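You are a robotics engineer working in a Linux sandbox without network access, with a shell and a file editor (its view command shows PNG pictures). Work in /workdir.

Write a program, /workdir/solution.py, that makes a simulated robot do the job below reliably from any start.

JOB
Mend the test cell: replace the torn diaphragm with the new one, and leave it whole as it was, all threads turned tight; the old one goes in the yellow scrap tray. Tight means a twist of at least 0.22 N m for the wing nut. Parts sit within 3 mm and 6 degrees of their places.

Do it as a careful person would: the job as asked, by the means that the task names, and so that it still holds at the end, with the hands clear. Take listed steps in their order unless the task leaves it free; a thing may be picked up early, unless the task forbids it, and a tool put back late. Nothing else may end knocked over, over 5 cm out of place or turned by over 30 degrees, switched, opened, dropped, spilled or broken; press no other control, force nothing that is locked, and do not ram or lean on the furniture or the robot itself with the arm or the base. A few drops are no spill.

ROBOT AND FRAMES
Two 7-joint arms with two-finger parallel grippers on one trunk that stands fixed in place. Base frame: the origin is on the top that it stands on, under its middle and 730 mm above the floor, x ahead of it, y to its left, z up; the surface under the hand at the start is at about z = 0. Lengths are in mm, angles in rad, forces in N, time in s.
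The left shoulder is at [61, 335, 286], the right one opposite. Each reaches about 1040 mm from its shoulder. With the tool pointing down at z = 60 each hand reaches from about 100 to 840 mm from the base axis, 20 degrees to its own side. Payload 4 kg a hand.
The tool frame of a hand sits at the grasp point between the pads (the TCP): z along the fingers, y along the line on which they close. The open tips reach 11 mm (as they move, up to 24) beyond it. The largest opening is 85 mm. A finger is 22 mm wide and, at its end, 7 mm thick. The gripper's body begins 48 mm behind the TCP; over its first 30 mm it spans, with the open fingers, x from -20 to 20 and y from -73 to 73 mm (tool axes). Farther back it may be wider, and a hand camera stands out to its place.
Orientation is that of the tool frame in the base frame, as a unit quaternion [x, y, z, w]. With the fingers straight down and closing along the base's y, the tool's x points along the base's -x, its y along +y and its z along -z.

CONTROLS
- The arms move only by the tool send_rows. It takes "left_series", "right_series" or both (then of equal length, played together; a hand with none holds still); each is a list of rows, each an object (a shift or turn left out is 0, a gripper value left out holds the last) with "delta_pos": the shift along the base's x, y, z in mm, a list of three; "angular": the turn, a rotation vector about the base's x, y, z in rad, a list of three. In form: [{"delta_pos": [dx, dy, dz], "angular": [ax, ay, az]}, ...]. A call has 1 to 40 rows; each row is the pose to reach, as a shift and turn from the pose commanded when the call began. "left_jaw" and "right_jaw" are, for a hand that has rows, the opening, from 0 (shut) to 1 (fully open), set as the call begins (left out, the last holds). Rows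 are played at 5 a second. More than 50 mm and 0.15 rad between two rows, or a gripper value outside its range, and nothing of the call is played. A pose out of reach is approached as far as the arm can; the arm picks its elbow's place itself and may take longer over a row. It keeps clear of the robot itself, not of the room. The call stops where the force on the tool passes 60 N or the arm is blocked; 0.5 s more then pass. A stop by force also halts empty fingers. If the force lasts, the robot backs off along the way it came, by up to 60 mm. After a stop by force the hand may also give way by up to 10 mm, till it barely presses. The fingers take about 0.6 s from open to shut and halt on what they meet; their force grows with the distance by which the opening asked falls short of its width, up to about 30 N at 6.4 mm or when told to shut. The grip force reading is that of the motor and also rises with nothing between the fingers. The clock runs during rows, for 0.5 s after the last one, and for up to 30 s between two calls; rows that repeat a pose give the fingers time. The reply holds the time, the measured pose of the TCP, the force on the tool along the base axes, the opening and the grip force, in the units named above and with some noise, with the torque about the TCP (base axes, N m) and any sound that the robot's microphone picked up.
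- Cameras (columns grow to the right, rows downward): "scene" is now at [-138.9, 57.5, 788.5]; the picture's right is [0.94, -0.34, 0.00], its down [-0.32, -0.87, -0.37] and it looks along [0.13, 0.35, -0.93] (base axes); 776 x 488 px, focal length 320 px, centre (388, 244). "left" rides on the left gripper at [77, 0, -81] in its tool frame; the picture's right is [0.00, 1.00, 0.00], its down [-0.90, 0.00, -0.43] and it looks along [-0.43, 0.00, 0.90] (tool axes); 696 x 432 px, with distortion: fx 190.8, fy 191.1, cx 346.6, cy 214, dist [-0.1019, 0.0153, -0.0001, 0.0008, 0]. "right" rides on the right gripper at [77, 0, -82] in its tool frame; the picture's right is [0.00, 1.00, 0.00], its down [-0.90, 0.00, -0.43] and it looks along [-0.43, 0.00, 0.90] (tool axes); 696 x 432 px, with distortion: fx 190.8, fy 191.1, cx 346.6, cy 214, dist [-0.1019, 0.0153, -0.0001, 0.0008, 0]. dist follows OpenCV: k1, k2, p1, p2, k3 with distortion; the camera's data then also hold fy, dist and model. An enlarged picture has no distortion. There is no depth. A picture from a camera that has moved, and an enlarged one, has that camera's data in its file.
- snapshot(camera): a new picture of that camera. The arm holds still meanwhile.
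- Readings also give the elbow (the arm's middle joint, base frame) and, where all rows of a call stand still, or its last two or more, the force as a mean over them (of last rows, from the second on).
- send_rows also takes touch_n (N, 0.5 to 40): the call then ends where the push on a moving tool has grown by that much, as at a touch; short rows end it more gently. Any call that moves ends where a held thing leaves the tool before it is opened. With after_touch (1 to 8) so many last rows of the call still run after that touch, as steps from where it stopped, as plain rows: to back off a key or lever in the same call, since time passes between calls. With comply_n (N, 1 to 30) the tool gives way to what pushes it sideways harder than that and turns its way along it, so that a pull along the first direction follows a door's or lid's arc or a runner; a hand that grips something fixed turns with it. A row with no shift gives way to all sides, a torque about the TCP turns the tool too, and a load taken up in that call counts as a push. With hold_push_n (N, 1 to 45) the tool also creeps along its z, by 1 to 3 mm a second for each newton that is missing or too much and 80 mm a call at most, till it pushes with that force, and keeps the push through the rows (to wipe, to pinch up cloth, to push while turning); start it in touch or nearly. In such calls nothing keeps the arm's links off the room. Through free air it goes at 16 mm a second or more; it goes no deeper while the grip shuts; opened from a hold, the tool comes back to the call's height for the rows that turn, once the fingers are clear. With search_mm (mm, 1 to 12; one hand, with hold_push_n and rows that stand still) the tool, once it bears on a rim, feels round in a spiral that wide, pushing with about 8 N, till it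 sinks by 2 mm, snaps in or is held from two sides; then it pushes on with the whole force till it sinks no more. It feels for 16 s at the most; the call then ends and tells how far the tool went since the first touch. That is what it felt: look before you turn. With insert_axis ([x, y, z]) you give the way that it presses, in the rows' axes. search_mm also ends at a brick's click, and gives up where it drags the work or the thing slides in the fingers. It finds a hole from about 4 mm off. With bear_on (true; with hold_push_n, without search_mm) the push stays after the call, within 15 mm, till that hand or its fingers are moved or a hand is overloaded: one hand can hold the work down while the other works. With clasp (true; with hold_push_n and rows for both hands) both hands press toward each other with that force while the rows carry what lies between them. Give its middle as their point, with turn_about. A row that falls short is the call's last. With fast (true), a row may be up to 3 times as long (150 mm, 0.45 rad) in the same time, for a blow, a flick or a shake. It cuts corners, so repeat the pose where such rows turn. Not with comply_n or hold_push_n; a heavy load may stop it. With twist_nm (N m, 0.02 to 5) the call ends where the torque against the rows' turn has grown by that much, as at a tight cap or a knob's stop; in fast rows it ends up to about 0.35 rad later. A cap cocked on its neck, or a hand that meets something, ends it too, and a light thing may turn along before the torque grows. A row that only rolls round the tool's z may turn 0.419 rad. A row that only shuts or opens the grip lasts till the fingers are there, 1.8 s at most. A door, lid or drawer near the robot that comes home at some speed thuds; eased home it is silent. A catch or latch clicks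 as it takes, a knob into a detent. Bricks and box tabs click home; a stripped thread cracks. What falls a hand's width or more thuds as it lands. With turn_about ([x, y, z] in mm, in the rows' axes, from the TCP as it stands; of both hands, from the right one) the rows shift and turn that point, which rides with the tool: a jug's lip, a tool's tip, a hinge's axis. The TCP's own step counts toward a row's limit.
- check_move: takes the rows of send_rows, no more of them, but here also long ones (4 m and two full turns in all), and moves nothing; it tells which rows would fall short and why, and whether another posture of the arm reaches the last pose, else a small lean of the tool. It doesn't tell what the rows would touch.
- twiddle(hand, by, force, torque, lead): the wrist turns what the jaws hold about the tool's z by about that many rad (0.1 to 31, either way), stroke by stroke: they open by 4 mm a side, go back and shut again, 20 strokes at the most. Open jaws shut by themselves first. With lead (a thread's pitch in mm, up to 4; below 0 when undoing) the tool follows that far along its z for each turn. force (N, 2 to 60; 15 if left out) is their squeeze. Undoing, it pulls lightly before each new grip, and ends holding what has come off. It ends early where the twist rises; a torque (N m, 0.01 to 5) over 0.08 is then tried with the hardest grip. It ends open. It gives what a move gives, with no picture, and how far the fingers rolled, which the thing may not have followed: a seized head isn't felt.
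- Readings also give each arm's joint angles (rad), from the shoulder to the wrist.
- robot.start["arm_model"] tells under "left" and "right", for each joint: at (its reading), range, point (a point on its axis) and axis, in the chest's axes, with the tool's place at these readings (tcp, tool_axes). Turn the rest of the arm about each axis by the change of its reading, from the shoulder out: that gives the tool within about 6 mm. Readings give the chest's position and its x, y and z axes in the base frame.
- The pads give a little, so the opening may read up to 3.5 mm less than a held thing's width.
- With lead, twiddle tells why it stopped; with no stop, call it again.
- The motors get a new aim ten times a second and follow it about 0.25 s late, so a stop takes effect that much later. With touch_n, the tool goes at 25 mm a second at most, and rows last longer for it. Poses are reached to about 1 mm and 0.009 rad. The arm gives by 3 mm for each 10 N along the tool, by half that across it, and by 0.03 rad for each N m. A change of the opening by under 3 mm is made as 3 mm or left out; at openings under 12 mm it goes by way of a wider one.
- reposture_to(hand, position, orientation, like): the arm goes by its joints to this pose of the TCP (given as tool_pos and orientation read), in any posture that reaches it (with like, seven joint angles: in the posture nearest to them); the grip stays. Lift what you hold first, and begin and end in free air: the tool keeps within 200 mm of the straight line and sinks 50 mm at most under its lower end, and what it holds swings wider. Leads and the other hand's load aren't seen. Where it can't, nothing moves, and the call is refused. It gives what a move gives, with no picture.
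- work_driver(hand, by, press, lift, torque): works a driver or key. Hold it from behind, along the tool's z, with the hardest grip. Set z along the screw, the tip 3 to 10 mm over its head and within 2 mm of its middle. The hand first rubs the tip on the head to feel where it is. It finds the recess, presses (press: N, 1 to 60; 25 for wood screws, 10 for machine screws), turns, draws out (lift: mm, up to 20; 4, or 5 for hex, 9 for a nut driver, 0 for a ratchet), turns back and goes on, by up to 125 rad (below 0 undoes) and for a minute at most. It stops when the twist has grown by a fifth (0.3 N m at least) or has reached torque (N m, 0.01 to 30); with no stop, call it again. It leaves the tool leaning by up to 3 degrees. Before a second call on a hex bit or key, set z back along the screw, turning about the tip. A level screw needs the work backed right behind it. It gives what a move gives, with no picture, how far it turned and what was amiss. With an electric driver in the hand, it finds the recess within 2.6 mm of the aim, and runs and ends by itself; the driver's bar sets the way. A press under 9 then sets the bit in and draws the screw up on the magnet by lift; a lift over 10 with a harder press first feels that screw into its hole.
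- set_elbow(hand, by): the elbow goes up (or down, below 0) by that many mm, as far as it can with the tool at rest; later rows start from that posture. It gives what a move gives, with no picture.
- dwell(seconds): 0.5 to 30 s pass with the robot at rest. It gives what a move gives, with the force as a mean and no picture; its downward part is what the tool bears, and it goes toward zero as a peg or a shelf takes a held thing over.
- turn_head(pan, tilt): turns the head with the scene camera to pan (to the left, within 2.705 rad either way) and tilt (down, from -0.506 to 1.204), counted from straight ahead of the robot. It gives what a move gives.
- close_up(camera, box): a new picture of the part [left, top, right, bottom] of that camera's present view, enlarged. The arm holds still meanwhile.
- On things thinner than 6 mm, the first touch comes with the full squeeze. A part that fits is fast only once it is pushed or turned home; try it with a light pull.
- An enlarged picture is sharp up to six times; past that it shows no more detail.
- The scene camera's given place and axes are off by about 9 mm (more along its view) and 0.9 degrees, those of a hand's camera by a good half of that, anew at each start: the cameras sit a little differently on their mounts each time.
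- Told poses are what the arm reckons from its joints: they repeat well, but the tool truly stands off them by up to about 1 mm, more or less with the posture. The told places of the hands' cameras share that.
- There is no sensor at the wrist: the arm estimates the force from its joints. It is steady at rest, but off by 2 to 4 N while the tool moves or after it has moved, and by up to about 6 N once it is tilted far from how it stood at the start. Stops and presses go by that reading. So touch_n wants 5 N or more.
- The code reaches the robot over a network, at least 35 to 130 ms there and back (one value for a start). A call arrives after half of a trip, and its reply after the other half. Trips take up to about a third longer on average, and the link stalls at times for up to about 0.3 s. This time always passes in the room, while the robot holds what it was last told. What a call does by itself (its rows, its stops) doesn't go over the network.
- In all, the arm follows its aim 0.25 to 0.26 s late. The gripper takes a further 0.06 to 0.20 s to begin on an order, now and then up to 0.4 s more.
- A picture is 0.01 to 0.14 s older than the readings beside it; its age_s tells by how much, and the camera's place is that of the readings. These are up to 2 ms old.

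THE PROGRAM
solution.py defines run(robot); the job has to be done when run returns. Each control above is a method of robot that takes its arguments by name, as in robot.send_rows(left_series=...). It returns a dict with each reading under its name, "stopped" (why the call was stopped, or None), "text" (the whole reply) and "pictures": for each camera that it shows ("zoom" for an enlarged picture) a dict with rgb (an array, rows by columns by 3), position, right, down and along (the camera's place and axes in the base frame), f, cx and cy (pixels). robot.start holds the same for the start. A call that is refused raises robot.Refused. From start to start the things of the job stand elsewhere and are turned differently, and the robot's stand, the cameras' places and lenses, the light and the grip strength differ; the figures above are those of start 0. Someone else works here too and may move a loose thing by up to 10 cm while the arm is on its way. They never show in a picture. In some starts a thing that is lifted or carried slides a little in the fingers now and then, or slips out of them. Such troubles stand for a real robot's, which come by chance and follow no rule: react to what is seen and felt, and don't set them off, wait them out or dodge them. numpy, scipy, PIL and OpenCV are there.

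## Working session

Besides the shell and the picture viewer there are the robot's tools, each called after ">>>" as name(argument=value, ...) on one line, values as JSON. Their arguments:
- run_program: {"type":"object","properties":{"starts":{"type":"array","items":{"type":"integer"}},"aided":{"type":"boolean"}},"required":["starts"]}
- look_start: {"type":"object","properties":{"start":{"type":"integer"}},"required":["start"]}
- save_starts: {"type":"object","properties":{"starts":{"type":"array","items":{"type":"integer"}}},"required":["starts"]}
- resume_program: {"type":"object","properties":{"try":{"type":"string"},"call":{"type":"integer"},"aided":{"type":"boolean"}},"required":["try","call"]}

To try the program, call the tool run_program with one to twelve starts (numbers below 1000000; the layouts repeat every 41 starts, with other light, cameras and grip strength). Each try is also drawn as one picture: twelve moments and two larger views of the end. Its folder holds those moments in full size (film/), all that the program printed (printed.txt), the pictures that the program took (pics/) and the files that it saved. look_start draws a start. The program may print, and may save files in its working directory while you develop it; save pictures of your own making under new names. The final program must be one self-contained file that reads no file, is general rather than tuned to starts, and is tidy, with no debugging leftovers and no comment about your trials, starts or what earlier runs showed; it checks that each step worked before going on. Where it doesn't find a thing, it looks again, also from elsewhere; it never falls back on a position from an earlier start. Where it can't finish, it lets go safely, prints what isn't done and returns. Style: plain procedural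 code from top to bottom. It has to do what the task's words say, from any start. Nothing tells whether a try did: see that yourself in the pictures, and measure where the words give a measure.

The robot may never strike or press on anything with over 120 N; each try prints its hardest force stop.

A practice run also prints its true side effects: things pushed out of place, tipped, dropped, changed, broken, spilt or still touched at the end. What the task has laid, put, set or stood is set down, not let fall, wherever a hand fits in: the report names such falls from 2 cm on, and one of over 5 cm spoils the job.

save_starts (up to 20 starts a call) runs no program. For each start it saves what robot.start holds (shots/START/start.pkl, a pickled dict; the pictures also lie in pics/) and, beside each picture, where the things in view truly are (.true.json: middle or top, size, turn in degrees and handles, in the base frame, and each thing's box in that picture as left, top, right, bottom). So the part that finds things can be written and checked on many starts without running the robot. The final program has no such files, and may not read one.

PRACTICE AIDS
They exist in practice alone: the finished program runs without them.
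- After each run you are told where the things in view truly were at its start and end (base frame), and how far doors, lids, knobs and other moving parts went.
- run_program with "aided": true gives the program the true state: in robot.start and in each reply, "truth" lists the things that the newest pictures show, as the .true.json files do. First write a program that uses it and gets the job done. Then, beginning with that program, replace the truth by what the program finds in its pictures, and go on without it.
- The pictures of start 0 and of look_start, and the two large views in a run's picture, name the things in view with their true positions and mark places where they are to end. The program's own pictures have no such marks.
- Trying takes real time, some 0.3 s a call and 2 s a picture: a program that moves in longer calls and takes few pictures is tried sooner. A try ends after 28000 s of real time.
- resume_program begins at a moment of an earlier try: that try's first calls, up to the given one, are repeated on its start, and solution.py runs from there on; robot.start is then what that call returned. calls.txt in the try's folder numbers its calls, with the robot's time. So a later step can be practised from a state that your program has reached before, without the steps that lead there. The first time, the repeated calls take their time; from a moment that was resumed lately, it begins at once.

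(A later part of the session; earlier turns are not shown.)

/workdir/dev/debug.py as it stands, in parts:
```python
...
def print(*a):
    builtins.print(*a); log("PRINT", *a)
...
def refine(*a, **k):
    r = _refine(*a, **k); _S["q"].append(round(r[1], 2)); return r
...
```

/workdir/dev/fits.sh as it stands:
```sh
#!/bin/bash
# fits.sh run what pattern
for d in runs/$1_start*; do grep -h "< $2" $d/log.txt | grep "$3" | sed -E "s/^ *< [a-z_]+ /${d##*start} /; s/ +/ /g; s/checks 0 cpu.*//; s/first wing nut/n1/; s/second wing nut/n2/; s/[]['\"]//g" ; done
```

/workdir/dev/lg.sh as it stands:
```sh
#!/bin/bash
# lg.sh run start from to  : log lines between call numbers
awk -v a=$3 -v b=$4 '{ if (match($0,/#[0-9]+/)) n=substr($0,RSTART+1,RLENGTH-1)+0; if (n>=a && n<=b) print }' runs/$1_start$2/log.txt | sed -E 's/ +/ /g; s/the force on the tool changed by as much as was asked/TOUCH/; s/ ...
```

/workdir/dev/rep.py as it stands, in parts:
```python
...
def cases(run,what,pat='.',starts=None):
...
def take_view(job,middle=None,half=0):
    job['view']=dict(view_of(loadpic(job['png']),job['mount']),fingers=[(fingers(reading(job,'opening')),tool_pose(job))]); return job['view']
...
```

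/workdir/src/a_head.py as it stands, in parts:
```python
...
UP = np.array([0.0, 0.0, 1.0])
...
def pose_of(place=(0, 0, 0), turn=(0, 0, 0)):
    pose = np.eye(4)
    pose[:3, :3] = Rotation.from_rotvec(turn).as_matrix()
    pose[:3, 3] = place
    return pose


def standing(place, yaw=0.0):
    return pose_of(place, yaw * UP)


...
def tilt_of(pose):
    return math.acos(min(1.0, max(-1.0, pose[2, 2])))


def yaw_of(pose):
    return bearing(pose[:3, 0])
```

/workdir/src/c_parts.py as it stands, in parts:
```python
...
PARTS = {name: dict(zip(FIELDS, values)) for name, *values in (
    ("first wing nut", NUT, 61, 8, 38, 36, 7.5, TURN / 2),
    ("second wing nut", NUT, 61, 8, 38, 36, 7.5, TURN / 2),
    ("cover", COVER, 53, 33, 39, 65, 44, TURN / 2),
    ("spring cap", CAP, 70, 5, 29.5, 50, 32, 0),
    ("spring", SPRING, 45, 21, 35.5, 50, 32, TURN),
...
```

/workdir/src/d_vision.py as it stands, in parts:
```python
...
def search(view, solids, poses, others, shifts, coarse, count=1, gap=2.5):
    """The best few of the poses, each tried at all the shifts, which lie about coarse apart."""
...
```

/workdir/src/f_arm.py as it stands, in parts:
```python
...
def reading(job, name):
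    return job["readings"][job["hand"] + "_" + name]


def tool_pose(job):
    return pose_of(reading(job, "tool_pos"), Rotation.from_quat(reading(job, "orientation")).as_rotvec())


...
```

View /workdir/pics/m.png

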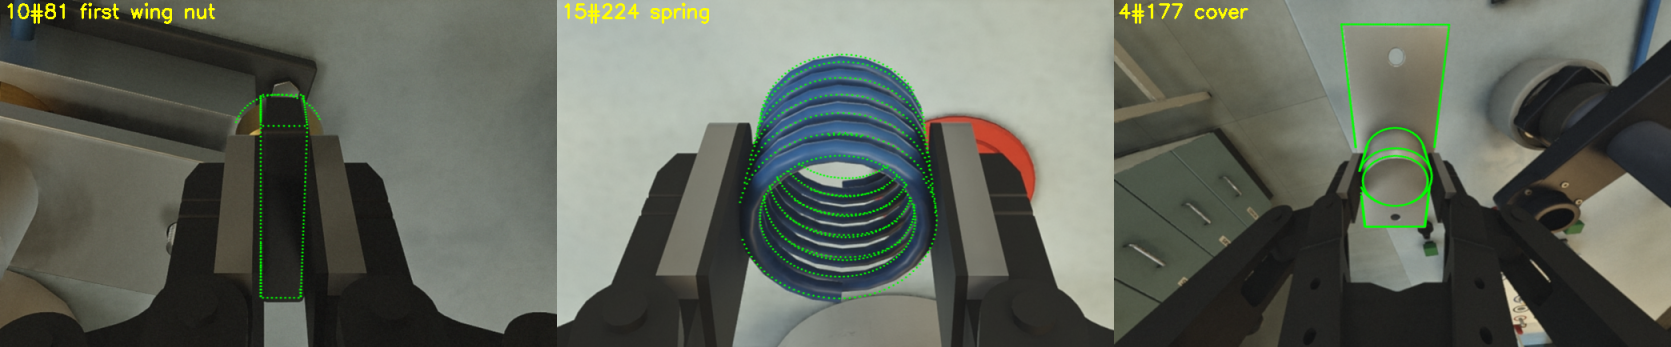

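```bash
cd /workdir; dev/fits.sh 016 locate . | grep "^39 \|^4 \|^15 " | sed -E 's/ yaw.*true/ T/' | cut -c1-110; grep -h "residual\|< survey" runs/016_start*/log.txt | sed -E "s/.*residual/res/; s/array//g; s/np.float64//g; s/ +/ /g; s/checks.*//; s/'new dia.*\}//; s/< survey.*'cell'//" | paste - - | cut -c1-170
```

```text
15 n1 #42 True q 0.57, 0.49, 0.49 at 178.55 178. 61.  err  0.55 -0. 0.  T -135.0 tilt 0/0.0 
15 n1 #92 True q 0.54, 0.38, 0.41 at 326.64 211.35 0.  err  0.64 -0.65 0.  T 14.0 tilt 0/0.0 
15 n2 #95 True q 0.56, 0.47, 0.4 at 274.74 273.92 61.  err  0.74 -0.08 0.  T -135.0 tilt 0/0.0 
15 n2 #155 True q 0.53, 0.4, 0.35 at 220.78 118.51 0.  err  0.78 -0.49 0.  T 150.0 tilt 0/0.0 
15 cover #159 True q 0.4, 0.29, 0.32 at 226.58 225.94 53.  err  0.58 -0.06 0.  T -135.0 tilt 0/0.0 
15 cover #181 True q 0.57, 0.34, 0.35 at 220.33 346.87 0.  err  0.33 -0.13 0.  T -134.0 tilt 0/0.0 
15 spring cap #185 True q 0.73, 0.34, 0.27 at 226.31 225.64 70.  err  0.31 -0.36 0.  T -135.0 tilt 0/0.0 
15 spring cap #207 True q 0.76, 0.24, 0.23 at 155.36 84.46 0.  err  0.36 -0.54 0.  T -135.0 tilt 0/0.0 
15 spring #211 True q 0.49, 0.5, 0.53 at 227.45 224.75 45.  err  0.45 -0.25 0.  T -135.0 tilt 0/0.0 
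15 spring #232 True q 0.55, 0.55, 0.57 at  79.53 164.46 -0.  err  0.53 -0.54 -0.  T -121.0 tilt 0/0.0 
15 piston #240 True q 0.51, 0.28, 0.29 at 227.69 224.59 39.  err  0.69 -0.41 -0.5  T -135.0 tilt 0/0.0 
15 piston #264 True q 0.57, 0.21, 0.22 at  9.96 177.47 0.  err  0.96 -0.53 -0.5  T -149.0 tilt 0/0.0 
15 clamp ring #271 True q 0.65, 0.2, 0.2 at 226.62 224.85 39.  err  0.62 -1.15 0.  T -134.0 tilt 0/0.0 
15 clamp ring #294 True q 0.66, 0.22, 0.26 at -76.55 163.9 0.  err  0.45 -0.1 0.  T -134.0 tilt 0/0.0 
15 torn diaphragm #325 True q 0.51, 0.2, 0.16 at 227.45 224.32 36.  err  0.45 -0.68 -0.5  T -133.0 tilt 0/0.0 
39 n1 #41 True q 0.62, 0.44, 0.5 at  291.88 -432.53 61.  err  0.88 0.47 -0.  T -45.0 tilt 0/0.0 
39 n1 #99 True q 0.61, 0.52, 0.44 at  354.92 -383.85 0.  err -0.08 -0.85 0.  T -45.0 tilt 0/0.0 
39 n2 #102 True q 0.62, 0.54, 0.55 at  387.62 -529.45 61.  err  0.62 -0.45 -0.  T -45.0 tilt 0/0.0 
39 n2 #158 True q 0.57, 0.5, 0.44 at  467.7 -568.75 0.  err -0.3 -0.75 0.  T -60.0 tilt 0/0.0 
39 cover #162 True q 0.61, 0.49, 0.59 at  339.64 -481.59 53.  err  0.64 -0.59 0.  T -45.0 tilt 0/0.0 
39 cover #183 True q 0.79, 0.44, 0.47 at  368.06 -651.04 0.  err  0.06 -1.04 0.  T -45.0 tilt 0/0.0 
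39 spring cap #188 True q 0.81, 0.24, 0.2 at  339.38 -481.32 70.  err  0.38 -0.32 0.  T -45.0 tilt 0/0.0 
39 spring cap #209 True q 0.77, 0.2, 0.19 at  426.3 -594.04 0.  err  0.3 -1.04 0.  T -75.0 tilt 0/0.0 
39 spring #213 True q 0.52, 0.52, 0.53 at  338.61 -481.16 45.  err -0.39 -0.16 -0.  T -45.0 tilt 0/0.0 
39 spring #234 True q 0.52, 0.52, 0.59 at  234.54 -633.95 -0.  err  0.54 0.05 -0.  T -60.0 tilt 0/0.0 
39 piston #238 True q 0.59, 0.24, 0.27 at  338.57 -480.96 39.  err -0.43 0.04 -0.5  T -45.0 tilt 0/0.0 
39 piston #259 True q 0.6, 0.29, 0.23 at  177.28 -574.11 -0.  err  0.28 -0.11 -0.5  T -60.0 tilt 0/0.0 
39 clamp ring #264 True q 0.74, 0.33, 0.21 at  339.16 -481.57 39.  err  0.16 -0.57 0.  T -45.0 tilt 0/0.0 
39 clamp ring #404 True q 0.73, 0.24, 0.22 at  495.19 -649.55 -0.  err  0.19 -0.55 -0.  T -60.0 tilt 0/0.0 
39 clamp ring #408 True q 0.74, 0.34, 0.28 at  495.2 -649.07 0.  err  0.2 -0.07 0.  T -60.0 tilt 0/0.0 
39 clamp ring #460 True q 0.73, 0.36, 0.24 at  536.93 -621.3 0.  err -0.07 -0.3 0.  T -45.0 tilt 0/0.0 
39 torn diaphragm #484 True q 0.55, 0.26, 0.27 at  337.79 -481.16 36.  err -0.21 -0.16 -0.5  T -44.0 tilt 0/0.
39 torn diaphragm #522 True q 0.62, 0.29, 0.26 at  282.96 -678.8 -0.  err -1.04 0.2 -0.5  T -44.0 tilt 0/0.0 
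39 torn diaphragm #550 True q 0.73, 0.34, 0.29 at  283.53 -679.39 -0.  err -0.47 -0.39 -0.5  T -44.0 tilt 0/0.
39 torn diaphragm #573 True q 0.6, 0.27, 0.32 at  217.47 -315.47 4.  err -0.53 -1.47 -0.5  T -104.0 tilt 0/0.0
39 new diaphragm #578 True q 0.59, 0.28, 0.31 at  258.08 -543.97 -0.  err  0.08 0.03 -0.5  T -113.0 tilt 0/0.0
39 new diaphragm #599 True q 0.77, 0.24, 0.21 at  338.87 -480.67 36.  err -0.13 -0.67 -0.5  T -83.0 tilt 0/0.0
39 clamp ring #604 True q 0.74, 0.33, 0.22 at  536.44 -621.31 -0.  err -0.56 -0.31 -0.  T -45.0 tilt 0/0.0 
39 clamp ring #639 True q 0.75, 0.36, 0.25 at  339.46 -480.47 39.  err  0.46 -0.47 0.  T -45.0 tilt 0/0.0 
39 piston #644 True q 0.6, 0.31, 0.23 at  176.77 -574.02 -0.  err -0.23 -0.02 -0.5  T -60.0 tilt 0/0.0 
39 piston #666 True q 0.6, 0.3, 0.28 at  339.8 -482.21 39.  err -0.2 -0.21 -0.5  T -45.0 tilt 0/0.0 
39 spring #671 True q 0.56, 0.53, 0.59 at  234.37 -634.31 -0.  err  0.37 -0.31 -0.  T -60.0 tilt 0/0.0 
39 spring #742 True q 0.63, 0.62, 0.5 at  339.39 -481.92 45.  err  0.39 -0.92 -0.  T -45.0 tilt 0/0.0 
39 spring cap #746 True q 0.78, 0.19, 0.19 at  426.02 -594.26 -0.  err  0.02 -1.26 -0.  T -75.0 tilt 0/0.0 
39 spring cap #768 True q 0.83, 0.25, 0.22 at  339.52 -480.57 70.  err -0.48 -0.57 0.  T -30.0 tilt 0/0.0 
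39 cover #773 True q 0.72, 0.42, 0.43 at  368.07 -650.54 0.  err  0.07 -0.54 0.  T -45.0 tilt 0/0.0 
39 cover #794 True q 0.6, 0.41, 0.34 at  338.51 -481.59 53.  err -0.49 -0.59 0.  T -45.0 tilt 0/0.0 
39 n1 #799 True q 0.57, 0.48, 0.4 at  354.77 -384.03 -0.  err -0.23 -1.03 -0.  T -45.0 tilt 0/0.0 
39 n2 #847 True q 0.6, 0.52, 0.37 at  467.51 -569.13 0.  err -0.49 -1.13 0.  T -60.0 tilt 0/0.0 
39 n1 #921 True q 0.65, 0.52, 0.37 at  291.28 -433.15 62.37 err  0.28 -0.15 -0.63 T -132.0 tilt 0/0.0 
39 n1 #967 True q 0.61, 0.5, 0.57 at  291.83 -433.31 61.  err  0.83 -0.31 -1.  T -99.0 tilt 0/0.0 
39 n2 #969 True q 0.66, 0.41, 0.28 at  387.93 -530.2 61.  err -0.07 -1.2 1.  T -123.0 tilt 0/0.0 
39 n2 #980 True q 0.62, 0.52, 0.5 at  386.99 -529.68 61.  err -1.01 -0.68 1.  T -123.0 tilt 0/0.0 
4 n1 #42 True q 0.56, 0.44, 0.39 at 106.71 107.31 61.  err -0.29 0.31 0.  T -135.0 tilt 0/0.0 
4 n1 #98 True q 0.49, 0.41, 0.34 at 252.66 141.82 0.  err -1.34 -0.18 0.  T 45.0 tilt 0/0.0 
4 n2 #101 True q 0.52, 0.37, 0.36 at 202.8 203.09 61.  err -1.2 -0.91 0.  T -135.0 tilt 0/0.0 
4 n2 #155 True q 0.43, 0.28, 0.26 at 147.89 48.25 0.  err -1.11 0.25 0.  T -30.0 tilt 0/0.0 
4 cover #162 True q 0.38, 0.26, 0.27 at 154.64 155.72 53.  err -1.36 -0.28 0.  T -135.0 tilt 0/0.0 
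4 cover #185 True q 0.55, 0.37, 0.37 at -99.38 141.02 0.  err -0.38 0.02 0.  T -150.0 tilt 0/0.0 
4 spring cap #190 True q 0.67, 0.29, 0.26 at 154.55 155.16 70.  err -1.45 -0.84 0.  T -135.0 tilt 0/0.0 
4 spring cap #212 True q 0.72, 0.24, 0.22 at 218.68 319.49 0.  err -1.32 -0.51 0.  T -165.0 tilt 0/0.0 
4 spring #216 True q 0.44, 0.41, 0.45 at 154.27 155.37 45.  err -1.73 -0.63 -0.  T -135.0 tilt 0/0.0 
4 spring #237 True q 0.49, 0.5, 0.48 at 306.16 165.31 -0.  err -0.84 0.31 -0.  T -150.0 tilt 0/0.0 
4 piston #246 True q 0.45, 0.26, 0.21 at 154.27 154.71 39.  err -0.73 -0.29 -0.5  T -135.0 tilt 0/0.0 
4 piston #271 True q 0.52, 0.22, 0.22 at 118.39 234.06 0.  err -1.61 0.06 -0.5  T -179.0 tilt 0/0.0 
4 clamp ring #275 True q 0.57, 0.26, 0.22 at 154.41 154.24 39.  err -1.59 -0.76 0.  T -135.0 tilt 0/0.0 
4 clamp ring #296 True q 0.62, 0.26, 0.18 at 380.02 198.4 0.  err -0.98 -0.6 0.  T -75.0 tilt 0/0.0 
4 torn diaphragm #301 True q 0.44, 0.23, 0.16 at 154.21 153.7 36.  err -0.79 -0.3 -0.5  T -135.0 tilt 0/0.0 
4 torn diaphragm #320 True q 0.53, 0.2, 0.24 at 320.97 280.77 4.  err -1.03 -0.23 -0.5  T -151.0 tilt 0/0.0 
4 new diaphragm #329 True q 0.61, 0.23, 0.27 at  39.45 211.49 -0.  err -1.55 0.49 -0.5  T -75.0 tilt 0/0.0 
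4 new diaphragm #351 True q 0.4, 0.15, 0.13 at 154.04 154.74 36.  err -0.96 -0.26 -0.5  T 16.0 tilt 0/0.0 
4 clamp ring #356 True q 0.63, 0.22, 0.17 at 380.04 198.19 0.  err -0.96 -0.81 0.  T -75.0 tilt 0/0.0 
4 clamp ring #377 True q 0.56, 0.22, 0.25 at 154.32 155.49 39.  err -1.68 -0.51 0.  T -135.0 tilt 0/0.0 
4 piston #386 True q 0.52, 0.19, 0.2 at 118.63 233.89 -0.  err -1.37 -0.11 -0.5  T -179.0 tilt 0/0.0 
4 piston #512 True q 0.46, 0.26, 0.3 at 154.4 156.13 39.  err -1.6 -0.87 -0.5  T -120.0 tilt 0/0.0 
4 spring #516 True q 0.51, 0.51, 0.51 at 305.95 165.3 0.  err -1.05 0.3 0.  T -150.0 tilt 0/0.0 
4 spring #639 True q 0.49, 0.47, 0.51 at 153.71 155.54 45.  err -1.29 -0.46 0.  T -136.0 tilt 0/0.0 
4 spring cap #644 True q 0.72, 0.24, 0.2 at 218.69 319.57 0.  err -1.31 -0.43 0.  T -165.0 tilt 0/0.0 
4 spring cap #666 True q 0.68, 0.28, 0.3 at 154.4 156.33 70.  err -0.6 -0.67 0.  T -135.0 tilt 0/0.0 
4 cover #671 True q 0.46, 0.31, 0.3 at -99.22 141.11 0.  err -0.22 0.11 0.  T -150.0 tilt 0/0.0 
4 cover #692 True q 0.44, 0.27, 0.39 at 154.27 155.7 53.  err -0.73 -0.3 0.  T -135.0 tilt 0/0.0 
4 n1 #697 True q 0.5, 0.4, 0.37 at 252.47 141.61 0.  err -1.53 -0.39 0.  T 45.0 tilt 0/0.0 
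4 n2 #747 True q 0.47, 0.37, 0.31 at 147.87 48.98 -0.  err -1.13 0.98 -0.  T -30.0 tilt 0/0.0 
res 0.3373300863897787 7	 : (([ 84.8 , 154.96, 0. ]), 45.2), 'tray': (([251.8 , 278.96, 0. ]), 45.0), [-2.26 -1.17 0.81] 
res 0.33732131425447476 7	 : (([226.55, 226.02, 0. ]), 45.0), 'tray': (([393.05, 349.52, 0. ]), 45.0), [-1.78 -0.45 1.99] 
res 0.32900974722717746 7	 : (([155.62, 226.07, 0. ]), 45.1), 'tray': (([322.62, 350.07, 0. ]), 45.0), [-3.52 2.54 9.55] 
res 0.3638100995078777 7	 : (([155.35, 226.39, 0. ]), 44.9), 'tray': (([322.85, 349.89, 0. ]), 45.0), [-7.87 -1.17 1.21] 
res 0.37643698635375067 7	 : (([226.73, 225.85, 0. ]), 44.8), 'tray': (([393.23, 348.35, 0. ]), 45.0), [ 4.47 -1.91 -1.07] 
res 0.3457137222589923 6	 : (([155.8 , 226.48, 0. ]), 45.2), 'tray': (([321.3 , 349.98, 0. ]), 45.0), [ 5.13 4.98 12.74] 
res 0.38642113743078566 7	 : (([226.7 , 225.72, 0. ]), 45.0), 'tray': (([393.7 , 349.72, 0. ]), 45.0), [0.02 1.27 1.67] 
res 0.3644898243289112 7	 : (([154.95, 225.99, 0. ]), 45.1), 'tray': (([321.95, 348.99, 0. ]), 45.0), [-4.6 0.3 -1.03] 
res 0.36090530481518535 7	 : (([156.22, 155.6 , 0. ]), 45.1), 'tray': (([322.72, 279.1 , 0. ]), 45.0), [-7.14 1.96 -0.96] 
res 0.3826507726075465 7	 : (([ 339.37, -481.35, 0. ]), -44.9), 'tray': (([ 215.37, -315.35, 0. ]), 135.0), [ 0.92 -4.32 -12.23] 
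res 0.3547687796767898 7	 : (([154.58, 155.63, 0. ]), 45.2), 'tray': (([321.58, 279.63, 0. ]), 45.0), [-0.79 2.77 10.65] 
res 0.48212082939608725 7	 : (([ 338.2 , -481.39, 0. ]), -44.9), 'tray': (([ 214.7 , -315.89, 0. ]), 135.0), [-3.74 1.83 2.76] 
```

```bash
cd /workdir; dev/lg.sh 016 0 36 38; echo; dev/lg.sh 016 3 76 96 150; echo; dev/lg.sh 016 12 135 170 150 | head -30
```

```text
 < measure_cell [] #37 True checks 7 cpu 6.1
 < survey [] #37 False {'cell': (([ 84.8 , 154.96, 0. ]), 45.2), 'tray': (([251.8 , 278.96, 0. ]), 45.0), 'new diaphragm': (([ 5.8 , 245.96, 0. ]), 90.0)}[-2.26 -1.17 0.81] checks 8 cpu 24.9
 > unscrew ['first wing nut'] #37
 > reach_nut ['first wing nut'] #37
 PRINT Stopped: the hand can't turn the first wing nut. Not done: open the cell; put the torn diaphragm in the tray; fit the new diaphragm; put the cell together; tighten the wing nuts.
 > clear_away [] #37
 #38 REFUSED send_rows 1.0023529411764707 is not a number from 0 to 1
 PRINT The hand could not be cleared away: 1.0023529411764707 is not a number from 0 to 1.

 #76 send1 t151 [108.1 107.2 104.6] az154.0 F [-3.7, 0.1, 1.2] Tz 0.07 o 8.1 e500 j3 -1.36 j7 0.28 
 < comes_off [] #76 False cpu 0.0
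 #77 send10 t155 [107.8 108.1 106.5] az-26.4 F [0.9, -0.3, 1.8] Tz 0.19 o 46.0 e606 j3 0.90 j7 -1.29 
 #78 send11 t159 [108.3 107.7 108. ] az154.0 F [-1.9, -0.7, 0.8] Tz 0.1 o 8.1 e500 j3 -1.37 j7 0.28 
 #79 send3 t160 [108.4 108. 111.2] az153.9 F [0.6, -0.2, -0.4] Tz 0.13 o 8.1 e504 j3 -1.36 j7 0.28 
 < comes_off [] #79 True cpu 0.0
 #80 send1 t162 [108.9 107.9 145.6] az153.9 F [1.2, -0.2, 0.2] Tz 0.38 o 8.1 e521 j3 -1.41 j7 0.34 
 < unscrew ['first wing nut'] #80 False checks 1 cpu 1.0
 > carry ['first wing nut', 'parking'] #80
 > bring ['first wing nut', 'parking'] #80
 #82 send16 t168 [197.6 264.5 145.6] az31.0 F [1.4, 2.5, 1.8] Tz 0.23 o 8.1 e514 j3 -0.89 j7 -1.22 
 #83 set_0 t169 [197. 264.1 146.2] az31.0 F [-0.8, -0.4, 1.3] Tz 0.06 o 8.1 e558 j3 -0.29 j7 -0.94 
 #84 send4 t171 [219.2 304. 145.5] az0.1 F [0.6, -0.1, 0.6] Tz 0.18 o 8.1 e522 j3 -0.16 j7 -1.38 
 #85 send1 t172 [220.3 304.2 142.4] az0.2 F [-0.5, 0.7, 2.1] Tz 0.13 o 8.1 e521 j3 -0.16 j7 -1.38 
 < look_in_hand ['first wing nut'] #86 True q [0.55, 0.55, 0.46] at [-0.08 -0.14 38. ] err [ 1.15 -0.67 0.4 ] yaw 0.6 true 0.0 tilt 0/0.4 cpu 0.2
 > lower_onto ['first wing nut'] #86
 #87 send4 t174 [219.2 304.2 41.7] az0.2 F [1.5, 1.2, -0.3] Tz 0.12 o 8.1 e485 j3 -0.14 j7 -1.39 
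 #88 send1 t174 [219.1 304.1 41.5] az-0.3 F [1.5, 0.6, -0.5] Tz 0.09 o 8.1 e484 j3 -0.14 j7 -1.40 
 #89 send1 t175 [220. 304.5 42.1] az0.2 F [2.7, 0.6, 0.2] Tz 0.04 o 8.1 e482 j3 -0.14 j7 -1.39 
 #90 send1 t176 [219.9 304. 42.3] az0.3 F [1.9, 0.8, 0.7] Tz 0.15 o 8.1 e485 j3 -0.14 j7 -1.39 
 #91 send7 t177 [220.1 304.2 41.5] az0.2 F [0.9, 0.4, 1.8] Tz 0.12 o 8.1 e484 j3 -0.14 j7 -1.39 {'touch_n': 6} STOP 5 : TOUCH; the commanded pose now 
 #92 send6 t179 [220.2 304.4 41.5] az0.2 F [0.7, 1.0, 1.8] Tz 0.21 o 8.1 e484 j3 -0.14 j7 -1.39 {'touch_n': 10} STOP 6 : TOUCH; the commanded pose now
 < lower_onto ['first wing nut'] #92 False cpu 0.0
 #93 send3 t180 [220.2 303.1 142. ] az0.3 F [2.6, 1.4, -0.3] Tz 0.37 o 8.1 e522 j3 -0.14 j7 -1.37 
 #95 send6 t182 [219.2 318.8 141.6] az44.8 F [1.5, 0.8, -0.2] Tz 0.23 o 8.1 e500 j3 -0.28 j7 -0.64 
 < look_in_hand ['first wing nut'] #96 True q [0.44, 0.41, 0.31] at [ 0.73 0.1 38. ] err [1.79 0.12 3.6 ] yaw 45.7 true 45.0 tilt 0/0.2 cpu 0.4
 > lower_onto ['first wing nut'] #96

 < bring ['second wing nut', 'parking'] #157 False checks 25 cpu 1.5
 > park_held [] #157
 > bring ['second wing nut', 'parking'] #157
```

```bash
cd /workdir; dev/lg.sh 016 3 120 146 170 | grep -v "^ *[<>] \(bring\|park\)"; echo; dev/lg.sh 016 4 747 777 150 | grep -v "^ *[<>] \(bring\|park\)"; cat runs/016_start3/calls.txt | sed -n '125,135p'
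```

```text
 #120 send3 t210 [218.1 331.1 141.9] az44.9 F [0.9, 0.9, -0.1] Tz 0.14 o 8.1 e485 j3 -0.21 j7 -0.61 
 #122 send4 t212 [218.4 304.5 142.4] az15.5 F [1.6, 1.9, 0.5] Tz 0.12 o 8.1 e521 j3 -0.12 j7 -1.10 
 < look_in_hand ['first wing nut'] #123 True q [0.48, 0.38, 0.42] at [ 1.06 0.02 38. ] err [2.3 0.73 3.4 ] yaw 15.8 true 16.0 tilt 0/0.4 cpu 0.4
 > lower_onto ['first wing nut'] #123
 #124 send4 t214 [218. 303.5 41.7] az15.1 F [2.6, 0.0, 0.6] Tz 0.15 o 8.1 e485 j3 -0.11 j7 -1.12 
 #125 send1 t215 [219.3 304.2 42.2] az15.1 F [2.7, 1.0, 1.3] Tz 0.13 o 8.1 e485 j3 -0.12 j7 -1.11 
 #126 send1 t216 [218.2 303.8 41.8] az15.1 F [1.9, 1.0, 1.6] Tz 0.19 o 8.1 e483 j3 -0.11 j7 -1.11 
 #127 send1 t217 [218.3 304.3 42.6] az15.1 F [3.5, 0.1, 1.1] Tz 0.0 o 8.1 e485 j3 -0.11 j7 -1.12 
 #128 send7 t218 [218.6 305. 41. ] az15.1 F [3.4, -0.5, 1.8] Tz 0.14 o 8.1 e484 j3 -0.11 j7 -1.12 {'touch_n': 6} STOP 5 : TOUCH; the commanded pose now lies on the row's 
 #129 send6 t220 [218.8 304.8 41. ] az15.1 F [3.2, -0.7, 1.1] Tz 0.12 o 8.1 e484 j3 -0.11 j7 -1.12 {'touch_n': 10} STOP 6 : TOUCH; the commanded pose now lies on the row'
 < lower_onto ['first wing nut'] #129 False cpu 0.0
 #130 send3 t222 [218.5 304.5 142.2] az15.1 F [0.7, 0.8, 0.9] Tz 0.05 o 0.0 e523 j3 -0.11 j7 -1.10 heard: thud
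 #132 send4 t222 [218.5 304.5 142.3] az15.6 F [1.0, 0.8, 1.2] Tz 0.13 o 0.0 e523 j3 -0.11 j7 -1.10 STOP 1 : the held thing left the tool
 #133 send4 t223 [219.3 317.8 142.4] az45.1 F [1.6, 1.4, 0.3] Tz 0.12 o 0.0 e502 j3 -0.21 j7 -0.61 
 PRINT The first wing nut has slipped out of the fingers.
 > pick ['first wing nut', 'parking'] #133
 < plan_taking ['first wing nut'] #135 ((0.7927429190376825), (0.0)) checks 2 cpu 0.0
 #136 send1 t226 [219.2 318.6 141.7] az45.5 F [1.4, 0.6, 0.7] Tz -0.14 o 35.9 e506 j3 -0.21 j7 -0.61 
 < locate ['first wing nut'] #137 False q [0.12, 0.14, 0.11] at [219.91 318.31 0. ] err [ 2.91 14.31 0. ] yaw 45.4 true 16.0 tilt 0/0.0 cpu 0.7
 PRINT Stopped: the first wing nut was not found within reach. Not done: open the cell; put the torn diaphragm in the tray; fit the new diaphragm; put the cell together; 
 > clear_away [] #144
 #145 send3 t228 [219.2 318.6 141.5] az45.5 F [1.4, 0.6, 0.7] Tz -0.13 o 55.9 e506 j3 -0.21 j7 -0.61 
 #146 send2 t229 [219.3 318.5 220.4] az45.5 F [1.1, 2.4, -0.2] Tz 0.14 o 55.9 e511 j3 -0.20 j7 -0.59 
 < clear_away [] #146 False cpu 0.0

 < locate ['second wing nut'] #747 True q [0.47, 0.37, 0.31] at [147.87 48.98 -0. ] err [-1.13 0.98 -0. ] yaw -28.8 true -30.0 tilt 0/0.0 cpu 1.0
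 #748 send2 t1031 [148.9 48.6 60.2] az-28.8 F [-0.4, 1.5, 0.7] Tz -0.07 o 36.0 e605 j3 0.84 j7 -1.07 
 #749 send1 t1032 [147.1 49.3 59.1] az-28.8 F [0.1, 1.1, 0.9] Tz -0.1 o 36.0 e604 j3 0.83 j7 -1.07 
 #750 send1 t1033 [148. 49.3 60.7] az-28.8 F [1.8, 2.3, -1.1] Tz -0.11 o 36.0 e604 j3 0.84 j7 -1.09 
 #751 send1 t1034 [147.4 48.7 60.2] az-28.8 F [0.1, 0.6, -1.8] Tz -0.05 o 36.0 e605 j3 0.83 j7 -1.07 
 #752 send5 t1036 [148.5 49.2 37.5] az-28.7 F [0.1, 1.8, 1.0] Tz -0.03 o 36.0 e591 j3 0.80 j7 -1.01 {'touch_n': 12} 
 #753 send1 t1036 [147.8 48.5 38.2] az-28.8 F [-0.2, 1.2, -1.1] Tz -0.08 o 36.0 e590 j3 0.81 j7 -1.02 
 #754 send1 t1037 [148. 50. 38.1] az-28.7 F [-1.1, 1.6, 1.1] Tz -0.08 o 36.0 e591 j3 0.80 j7 -1.01 
 #755 send1 t1038 [148.4 49. 38.4] az-28.7 F [0.1, 1.6, 0.0] Tz -0.14 o 36.0 e591 j3 0.81 j7 -1.02 
 #756 send3 t1040 [148.3 48.9 38.2] az-28.7 F [0.1, 1.5, -0.1] Tz -0.14 o 8.1 e590 j3 0.81 j7 -1.02 
 #757 send3 t1041 [147.7 48.6 142.2] az-28.7 F [-0.8, 0.7, -0.3] Tz -0.26 o 8.1 e641 j3 1.00 j7 -1.24 
 < pick ['second wing nut', 'on_stud'] #757 True checks 2 cpu 1.1
 #759 send16 t1045 [185.9 156.8 141.6] az91.8 F [-0.7, 0.9, 0.4] Tz -0.12 o 8.1 e624 j3 0.38 j7 0.52 
 #760 send7 t1047 [201.8 203.9 142.4] az144.9 F [0.5, 0.8, 0.3] Tz -0.06 o 8.1 e603 j3 0.14 j7 1.30 
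 < look_in_hand ['second wing nut'] #761 True q [0.31, 0.43, 0.5] at [-3.37 -0.14 46.58] err [ 3.44 -3.01 -9.2 ] yaw 144.7 true 145.0 tilt 0/0.5 cpu 0
 > lower_onto ['second wing nut'] #761
 #762 send1 t1049 [199.2 206.2 119.8] az145.4 F [1.1, -0.2, -0.8] Tz 0.03 o 8.1 e593 j3 0.13 j7 1.30 
 #763 send1 t1049 [200.5 206.7 119.5] az144.8 F [-0.2, 0.9, 0.4] Tz -0.07 o 8.1 e593 j3 0.13 j7 1.29 
 #764 send1 t1050 [199.9 205.1 119.4] az144.8 F [1.7, 0.2, 0.9] Tz -0.11 o 8.1 e594 j3 0.13 j7 1.29 
 #765 send1 t1051 [199.6 206.2 119.4] az145.4 F [1.1, 1.1, 1.1] Tz -0.13 o 8.1 e593 j3 0.13 j7 1.30 
 #766 send7 t1053 [199.6 207. 109.9] az145.4 F [-1.6, 1.9, 1.4] Tz -0.1 o 8.1 e589 j3 0.13 j7 1.30 {'touch_n': 6} 
 < lower_onto ['second wing nut'] #766 True cpu 0.0
 #767 send8 t1056 [199.9 206.5 107.3] az-35.0 F [0.1, 1.0, 0.5] Tz -0.07 o 8.1 e529 j3 0.99 j7 -1.35 {'twist_nm': 0.5} 
 #768 send3 t1058 [199.8 206.4 111.9] az-34.9 F [0.5, 1.7, -0.9] Tz -0.04 o 8.1 e531 j3 1.00 j7 -1.35 
 < comes_off [] #768 True cpu 0.0
 #769 send5 t1060 [199.9 206.8 106.9] az-34.9 F [-0.1, 1.4, 0.7] Tz -0.11 o 8.1 e529 j3 0.99 j7 -1.35 {'touch_n': 6} STOP 5 : TOUCH; the commanded pos
 #770 send10 t1064 [201.7 203. 106.3] az144.9 F [0.8, 1.5, 1.6] Tz -0.12 o 45.9 e467 j3 -1.27 j7 0.50 
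 #771 send11 t1068 [202.4 202.6 103.6] az-34.8 F [-0.2, 0.7, -0.5] Tz -0.28 o 0.0 e530 j3 0.99 j7 -1.33 {'twist_nm': 0.5} 
 PRINT Stopped: the jaws missed the wings of the second wing nut. Not done: tighten the wing nuts.
 > clear_away [] #771
 #773 send1 t1070 [203.1 202.5 143. ] az-34.8 F [0.1, 1.1, -0.6] Tz -0.12 o 0.0 e547 j3 1.01 j7 -1.36 
 #774 send9 t1073 [256.7 143.8 141.6] az30.0 F [0.5, 1.2, 0.8] Tz -0.12 o 0.0 e597 j3 0.77 j7 -0.20 
 #775 set_0 t1075 [256.6 144. 141.8] az30.0 F [0.6, -0.2, -0.6] Tz -0.21 o 0.0 e622 j3 0.26 j7 -0.50 
 PRINT The second wing nut has slipped out of the fingers.
 #776 send3 t1077 [256.6 143.9 141.8] az30.0 F [0.7, -0.2, -0.7] Tz -0.2 o 20.1 e622 j3 0.26 j7 -0.50 
 #777 send2 t1078 [256.3 143.4 219.9] az30.0 F [-0.1, 0.1, -1.5] Tz -0.15 o 20.1 e643 j3 0.26 j7 -0.53 
 < clear_away [] #777 False checks 1 cpu 1.1
125 215.1 s send_rows
126 215.8 s send_rows
127 216.6 s send_rows
128 218.2 s send_rows
129 220.2 s send_rows
130 221.5 s send_rows
131 221.6 s check_move
132 222.0 s send_rows
133 223.3 s send_rows
134 224.6 s check_move
135 224.7 s check_move
```

```bash
cd /workdir; dev/lg.sh 016 12 128 133 150; echo; dev/lg.sh 016 23 156 200 150 | head -22; echo;  dev/lg.sh 016 15 296 375 150 | cut -c1-130| head -40; echo; dev/lg.sh 016 39 480 512 130 | grep -v send1
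```

```text
 #128 send1 t282 [203.4 274.3 105.9] az146.6 F [-1.7, -1.6, -2.1] Tz 0.16 o 8.0 e445 j3 -1.20 j7 0.68 
 < comes_off [] #128 False cpu 0.0
 #129 send10 t286 [204. 274.1 104.5] az-33.7 F [0.1, 1.4, 0.6] Tz 0.15 o 46.0 e477 j3 1.04 j7 -1.43 
 #130 send11 t290 [203.6 274.5 106.5] az147.0 F [-3.7, -1.8, 0.3] Tz 0.0 o 8.0 e445 j3 -1.20 j7 0.69 
 #131 send3 t291 [204.6 275.1 110. ] az146.6 F [-1.8, 0.1, -1.1] Tz -0.02 o 8.0 e448 j3 -1.19 j7 0.68 
 < comes_off [] #131 True cpu 0.0
 #132 send1 t292 [204.5 274.7 114.4] az146.6 F [-1.1, -0.4, -1.2] Tz -0.06 o 8.0 e450 j3 -1.20 j7 0.69 
 < unscrew ['second wing nut'] #132 False checks 1 cpu 1.1
 > carry ['second wing nut', 'parking'] #132
 > bring ['second wing nut', 'parking'] #132

 < locate ['second wing nut'] #156 True q [0.38, 0.31, 0.27] at [155.98 128.11 0. ] err [-1.02 0.11 0. ] yaw -29.9 true 150.0 tilt 0/0.0 cpu 0.7
 < release ['second wing nut'] #156 True cpu 0.7
 < carry ['second wing nut', 'parking'] #156 False checks 1 cpu 2.4
 > carry ['cover', 'parking'] #156
 > pick ['cover', 'parking'] #156
 < plan_taking ['cover'] #170 ((0.7863990972180142), (0.0)) checks 14 cpu 0.2
 #171 send10 t330 [155.2 225.9 137.4] az45.2 F [-1.0, 0.5, -2.1] Tz -0.03 o 64.8 e580 j3 -0.47 j7 -0.87 
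 < locate ['cover'] #172 True q [0.35, 0.25, 0.26] at [154.85 225.66 53. ] err [-1.15 -0.34 0. ] yaw 45.1 true -135.0 tilt 0/0.0 cpu 1.3
 #173 send1 t332 [155.4 226.1 113.9] az45.1 F [-1.4, -0.6, -0.8] Tz 0.17 o 64.8 e572 j3 -0.46 j7 -0.88 
 #174 send1 t333 [154.2 225.7 113.8] az45.1 F [-0.6, -0.5, -1.2] Tz 0.13 o 64.8 e572 j3 -0.46 j7 -0.88 
 #175 send1 t334 [155.5 225. 114.6] az44.7 F [-0.9, 0.4, -1.0] Tz 0.03 o 64.8 e572 j3 -0.45 j7 -0.89 
 #176 send1 t335 [154.9 225.7 113.4] az45.2 F [-0.9, 0.2, -1.0] Tz 0.02 o 64.8 e570 j3 -0.46 j7 -0.88 
 #177 send5 t336 [155. 225.8 92.5] az45.2 F [-0.7, 2.0, -0.6] Tz 0.03 o 64.8 e564 j3 -0.44 j7 -0.89 {'touch_n': 12} 
 #178 send1 t337 [155. 225.7 92.5] az45.2 F [-0.8, 2.0, -0.6] Tz 0.03 o 64.8 e565 j3 -0.44 j7 -0.89 
 #179 send1 t338 [155.1 226. 91.1] az44.7 F [-0.6, 1.1, -1.0] Tz 0.05 o 64.8 e562 j3 -0.44 j7 -0.90 
 #180 send1 t339 [153.9 225.8 92.2] az45.2 F [-0.1, 1.2, -1.9] Tz 0.1 o 64.8 e562 j3 -0.45 j7 -0.89 
 #181 send3 t341 [154.3 225.5 92.2] az45.2 F [-0.9, 0.7, -0.9] Tz 0.09 o 44.0 e564 j3 -0.44 j7 -0.89 
 #182 send2 t342 [154.1 225.2 138.6] az45.2 F [-0.3, 1.6, -4.6] Tz 0.07 o 44.0 e582 j3 -0.46 j7 -0.87 
 < pick ['cover', 'parking'] #182 True checks 14 cpu 2.8
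 > bring ['cover', 'parking'] #182

 < plan_taking ['torn diaphragm'] #322 ((0.7827453567477423), (0.13962634015954636)) checks 28 cpu 0.2
 #323 send1 t457 [-77.5 163.9 117. ] az44.8 F [-1.0, -0.2, -0.6] Tz 0.05 o 72.4 e613 j3 -0.18 j7 -1.19 
 #324 send7 t459 [225.2 224.6 116.5] az45.1 F [0.4, 0.8, 1.1] Tz 0.13 o 35.3 e596 j3 -0.15 j7 -0.68 
 < locate ['torn diaphragm'] #325 True q [0.51, 0.2, 0.16] at [227.45 224.32 36. ] err [ 0.45 -0.68 -0.5 ] yaw 44.8 true -133.0 ti
 #326 send1 t460 [225.7 222.2 90.2] az44.5 F [-0.7, -0.9, 1.0] Tz -0.05 o 35.3 e588 j3 -0.13 j7 -0.71 
 #327 send1 t461 [225.4 222.4 90.6] az44.5 F [-0.8, -0.8, 1.1] Tz -0.04 o 35.3 e589 j3 -0.13 j7 -0.71 
 #328 send1 t462 [225.7 223.2 89.6] az45.2 F [-1.0, -0.1, 0.3] Tz -0.01 o 35.3 e587 j3 -0.14 j7 -0.69 
 #329 send1 t463 [225.8 222.3 90.3] az45.2 F [-0.8, -0.1, -0.4] Tz 0.0 o 35.3 e588 j3 -0.14 j7 -0.69 
 #330 send5 t464 [225.3 222.2 68. ] az44.5 F [-0.5, -0.4, 1.3] Tz 0.1 o 35.3 e578 j3 -0.12 j7 -0.72 {'touch_n': 12} 
 #331 send1 t465 [225.6 223.1 68.3] az45.1 F [-0.5, 0.0, 0.7] Tz -0.01 o 35.3 e579 j3 -0.13 j7 -0.71 
 #332 send1 t466 [226.1 221.9 67.6] az44.5 F [-0.5, 0.4, 0.1] Tz -0.02 o 35.3 e577 j3 -0.13 j7 -0.71 
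 #333 send1 t467 [225.7 223.3 68.6] az45.0 F [-0.1, 0.3, 0.0] Tz -0.1 o 35.3 e578 j3 -0.12 j7 -0.71 
 #334 send3 t468 [225.5 223.3 68.8] az45.0 F [-0.7, 0.4, 0.4] Tz -0.1 o 11.5 e578 j3 -0.12 j7 -0.71 
 #335 send2 t469 [225. 222.5 117.3] az45.1 F [1.0, 1.4, -1.3] Tz -0.06 o 11.5 e600 j3 -0.14 j7 -0.68 
 < pick ['torn diaphragm', 'in_tray'] #335 True checks 28 cpu 0.4
 > bring ['torn diaphragm', 'in_tray'] #335
 #337 send5 t472 [391.9 347.6 117. ] az30.2 F [-1.1, -0.3, -0.6] Tz -0.01 o 11.5 e400 j3 -0.07 j7 -0.63 
 #338 set_0 t472 [391.5 347.8 116.9] az30.2 F [-1.4, -0.5, -0.6] Tz 0.02 o 11.5 e400 j3 -0.07 j7 -0.63 
 < look_in_hand ['torn diaphragm'] #339 True q [0.33, 0.49, 0.49] at [-0.8 0.39 30.67] err [ 1.31 -0.08 1.91] yaw 30.0 true -148.0
 > lower_onto ['torn diaphragm'] #339
 #340 send2 t475 [390.7 346.1 61.9] az29.7 F [-0.6, 0.7, 1.3] Tz 0.06 o 11.5 e341 j3 0.06 j7 -0.61 
 #341 send1 t476 [390.7 346.2 62.3] az29.7 F [-0.6, 0.8, 1.2] Tz 0.06 o 11.5 e341 j3 0.06 j7 -0.61 
 #342 send1 t477 [390.9 346. 62.1] az30.2 F [-1.5, 0.4, 1.2] Tz 0.01 o 11.5 e341 j3 0.05 j7 -0.60 
 #343 send1 t478 [390.9 346.1 62.3] az30.2 F [-1.5, 0.3, 0.9] Tz 0.02 o 11.5 e341 j3 0.05 j7 -0.60 
 #344 send22 t483 [391.3 347.1 37. ] az30.2 F [-1.2, 0.9, 2.3] Tz 0.09 o 11.5 e354 j3 0.06 j7 -0.60 {'touch_n': 6} STOP 22 : TOUCH
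 #345 send5 t484 [391.6 346.6 36.8] az30.1 F [-1.5, -1.1, 9.6] Tz 0.11 o 11.5 e356 j3 0.06 j7 -0.60 {'touch_n': 10} 
 #346 send1 t485 [390.8 346.1 54. ] az30.0 F [-0.5, 0.3, 0.8] Tz -0.06 o 11.5 e338 j3 0.04 j7 -0.61 
 #347 send1 t486 [391.2 345.7 63.7] az30.0 F [-0.6, 0.5, -0.7] Tz -0.01 o 11.5 e342 j3 0.08 j7 -0.61 
 #348 send1 t487 [391.2 345.6 63.5] az30.0 F [-0.6, 0.4, -0.9] Tz -0.03 o 11.5 e342 j3 0.08 j7 -0.61 
 #349 send1 t488 [391.7 346.9 62.5] az30.1 F [-1.0, 0.1, 0.0] Tz 0.0 o 11.5 e343 j3 0.08 j7 -0.60 
 #350 send1 t489 [391.7 347. 62.5] az30.1 F [-0.9, 0.2, 0.1] Tz -0.01 o 11.5 e343 j3 0.08 j7 -0.60 
 #351 send22 t494 [391.7 346.1 36.5] az30.1 F [0.2, 0.0, 1.4] Tz 0.14 o 11.5 e357 j3 0.08 j7 -0.60 {'touch_n': 6} STOP 22 : TOUCH;
 #352 send5 t496 [391.7 347.1 36.7] az30.1 F [-1.0, -2.6, 9.7] Tz 0.14 o 11.5 e357 j3 0.08 j7 -0.60 {'touch_n': 10} 
 #353 send1 t497 [391.4 346.6 56.2] az30.0 F [-0.8, 0.9, -0.4] Tz -0.01 o 11.5 e341 j3 0.07 j7 -0.61 
 #354 send1 t498 [391.3 346.6 62.9] az30.0 F [0.6, 1.1, -0.2] Tz 0.1 o 11.5 e342 j3 0.12 j7 -0.60 
 #355 send1 t500 [390.9 345.8 61.4] az30.1 F [0.1, 2.0, 0.9] Tz 0.12 o 11.5 e350 j3 0.12 j7 -0.60 
 #356 send1 t501 [390.4 347.3 62.3] az30.1 F [0.6, 2.2, 0.5] Tz 0.08 o 11.5 e339 j3 0.18 j7 -0.61 
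 #357 send1 t502 [390.5 346.9 63. ] az30.1 F [0.6, 2.2, -0.1] Tz 0.08 o 11.5 e339 j3 0.18 j7 -0.61 
 #358 send23 t507 [390.6 347. 36.6] az30.1 F [-1.6, 0.4, 1.1] Tz -0.05 o 11.5 e349 j3 0.17 j7 -0.60 {'touch_n': 6} STOP 23 : TOUCH
 #359 send5 t508 [391.1 347.9 36.7] az30.0 F [-3.3, -1.5, 9.1] Tz -0.07 o 11.5 e353 j3 0.17 j7 -0.60 {'touch_n': 10} 

 < plan_taking ['torn diaphragm'] #481 ((-1.0449620510879138), (-0.13962634015954636)) checks 21 cpu 0.3
 #483 send6 t610 [ 340.5 -483.6 117.4] az-59.6 F [-1.3, -0.2, 1.7] Tz -0.14 o 34.8 e672 j3 -0.05 j7 -0.44 
 < locate ['torn diaphragm'] #484 True q [0.55, 0.26, 0.27] at [ 337.79 -481.16 36. ] err [-0.21 -0.16 -0.5 ] yaw -44.9 true -44.0
 #489 send5 t615 [ 338.8 -483.6 68.5] az-60.2 F [-0.5, -1.1, 1.8] Tz -0.03 o 34.8 e651 j3 -0.07 j7 -0.45 {'touch_n': 12} 
 #493 send3 t619 [ 339.1 -483.4 67.2] az-60.1 F [-0.1, -1.2, 2.3] Tz -0.01 o 11.6 e650 j3 -0.07 j7 -0.45 
 #494 send2 t620 [ 338.9 -483.5 117.7] az-60.2 F [1.3, 0.3, 1.9] Tz 0.01 o 11.6 e673 j3 -0.07 j7 -0.44 
 < pick ['torn diaphragm', 'in_tray'] #494 True checks 21 cpu 0.5
 > bring ['torn diaphragm', 'in_tray'] #494
 < bring ['torn diaphragm', 'in_tray'] #510 False checks 16 cpu 0.1
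 > park_held [] #510
 > bring ['torn diaphragm', 'parking'] #510
 #512 send5 t623 [ 284.3 -682.2 117.8] az-60.1 F [-1.8, 0.3, 1.5] Tz -0.02 o 11.6 e638 j3 0.00 j7 -0.04 
```

```bash
cd /workdir; for s in 3 4 39; do echo $s $(ls runs/016_start$s/pics/*zoom.png | wc -l) $(grep -c "< locate\|< look_in" runs/016_start$s/log.txt); done; sed -i 's/-cam)<0.45/-cam)<1.0/; s/; k=7$/; k=0/' dev/rep.py; cat > /tmp/t.py <<'EOF'
exec(open('/workdir/dev/rep.py').read())
def sag(job,name):
    part, tool, held = PARTS[name], tool_pose(job), job["held"][1]
    view = take_view(job)
    squashed = tool @ np.diag([1, min(1.0, reading(job, "opening") / part["width"]), 1, 1])
    expected = squashed @ pose_of((0, -held[1, 3], 0)) @ held
    out=[]
    for pose in search(view, part["solids"], [expected], [], np.arange(3, -14, -0.25)[:, None] * UP, 0.5, count=3, gap=1.0):
        pose,q=refine(view, part["solids"], pose, [], [0.0, 0.4, 1, 0, 0, 0.03*bool(part["period"])], frame=standing(pose[:3,3],yaw_of(tool)),reaches=(.5,.4,.3,.25))
        out.append((round(expected[2,3]-pose[2,3],1),round(q,2)))
    return out
for job in cases('016','look_in_hand'):
    h=job['held'][1]
    if abs(h[2,3]-PARTS[job['name']]['grip'])<1.8 and tilt_of(tool_pose(job)@h)<.02: print(job['id'],[(float(a),b) for a,b in sag(job,job['name'])])
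EOF
python3 /tmp/t.py
```

```text
3 15 7
4 56 48
39 79 71
1#85 first wing nut [(-0.1, 0.32), (-1.0, 0.34), (-2.5, 0.29)]
10#81 first wing nut [(-1.0, 0.32), (-2.5, 0.33), (-0.9, 0.32)]
15#84 first wing nut [(-0.8, 0.32), (-1.8, 0.29), (-0.6, 0.32)]
15#147 second wing nut [(2.5, 0.41), (4.1, 0.47), (1.6, 0.42)]
15#173 cover [(-0.2, 0.35), (-0.1, 0.34), (-0.9, 0.32)]
15#199 spring cap [(-0.4, 0.72), (-0.4, 0.71), (-1.2, 0.23)]
15#224 spring [(-1.6, 0.4), (-2.8, 0.55), (2.5, 0.53)]
15#256 piston [(-2.0, 0.54), (-1.8, 0.49), (0.5, 0.23)]
15#286 clamp ring [(-0.6, 0.47), (-2.1, 0.21), (-0.3, 0.36)]
15#339 torn diaphragm [(0.7, 0.31), (-0.5, 0.35), (2.2, 0.31)]
2#87 first wing nut [(0.4, 0.51), (-0.7, 0.43), (1.2, 0.45)]
23#148 second wing nut [(-0.6, 0.43), (-1.7, 0.34), (0.4, 0.29)]
3#86 first wing nut [(-0.1, 0.56), (-1.4, 0.4), (0.9, 0.37)]
3#96 first wing nut [(2.9, 0.49), (1.4, 0.39), (3.3, 0.39)]
3#106 first wing nut [(1.7, 0.52), (2.4, 0.52), (0.8, 0.45)]
3#116 first wing nut [(0.5, 0.48), (-0.9, 0.47), (-1.0, 0.46)]
39#91 first wing nut [(2.2, 0.0), (1.0, 0.01), (3.5, 0.0)]
4#90 first wing nut [(-1.2, 0.44), (-2.5, 0.39), (-0.4, 0.32)]
4#147 second wing nut [(-0.3, 0.39), (-2.4, 0.32), (0.5, 0.33)]
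4#177 cover [(-1.9, 0.29), (-1.1, 0.3), (-2.1, 0.27)]
4#204 spring cap [(-0.8, 0.66), (-0.8, 0.66), (-0.8, 0.66)]
4#229 spring [(-2.1, 0.36), (2.1, 0.38), (3.4, 0.29)]
4#263 piston [(-0.8, 0.51), (-2.0, 0.23), (0.8, 0.19)]
4#312 torn diaphragm [(-0.4, 0.34), (0.5, 0.25), (-1.2, 0.35)]
4#342 new diaphragm [(-0.2, 0.29), (-1.5, 0.29), (0.9, 0.28)]
4#369 clamp ring [(-0.9, 0.4), (-2.0, 0.33), (-0.9, 0.41)]
4#399 piston [(-2.1, 0.33), (-0.6, 0.16), (0.4, 0.18)]
4#529 spring [(1.9, 0.45), (2.9, 0.43), (-2.4, 0.41)]
4#658 spring cap [(-0.3, 0.61), (-0.4, 0.6), (-0.3, 0.61)]
4#684 cover [(-1.5, 0.38), (-2.5, 0.34), (-0.7, 0.28)]
4#710 first wing nut [(1.2, 0.37), (1.9, 0.39), (-0.2, 0.31)]
4#761 second wing nut [(2.2, 0.37), (2.9, 0.37), (1.1, 0.37)]
7#95 first wing nut [(-0.2, 0.33), (0.2, 0.26), (-1.6, 0.22)]
7#157 second wing nut [(2.9, 0.25), (1.6, 0.18), (3.3, 0.26)]
```

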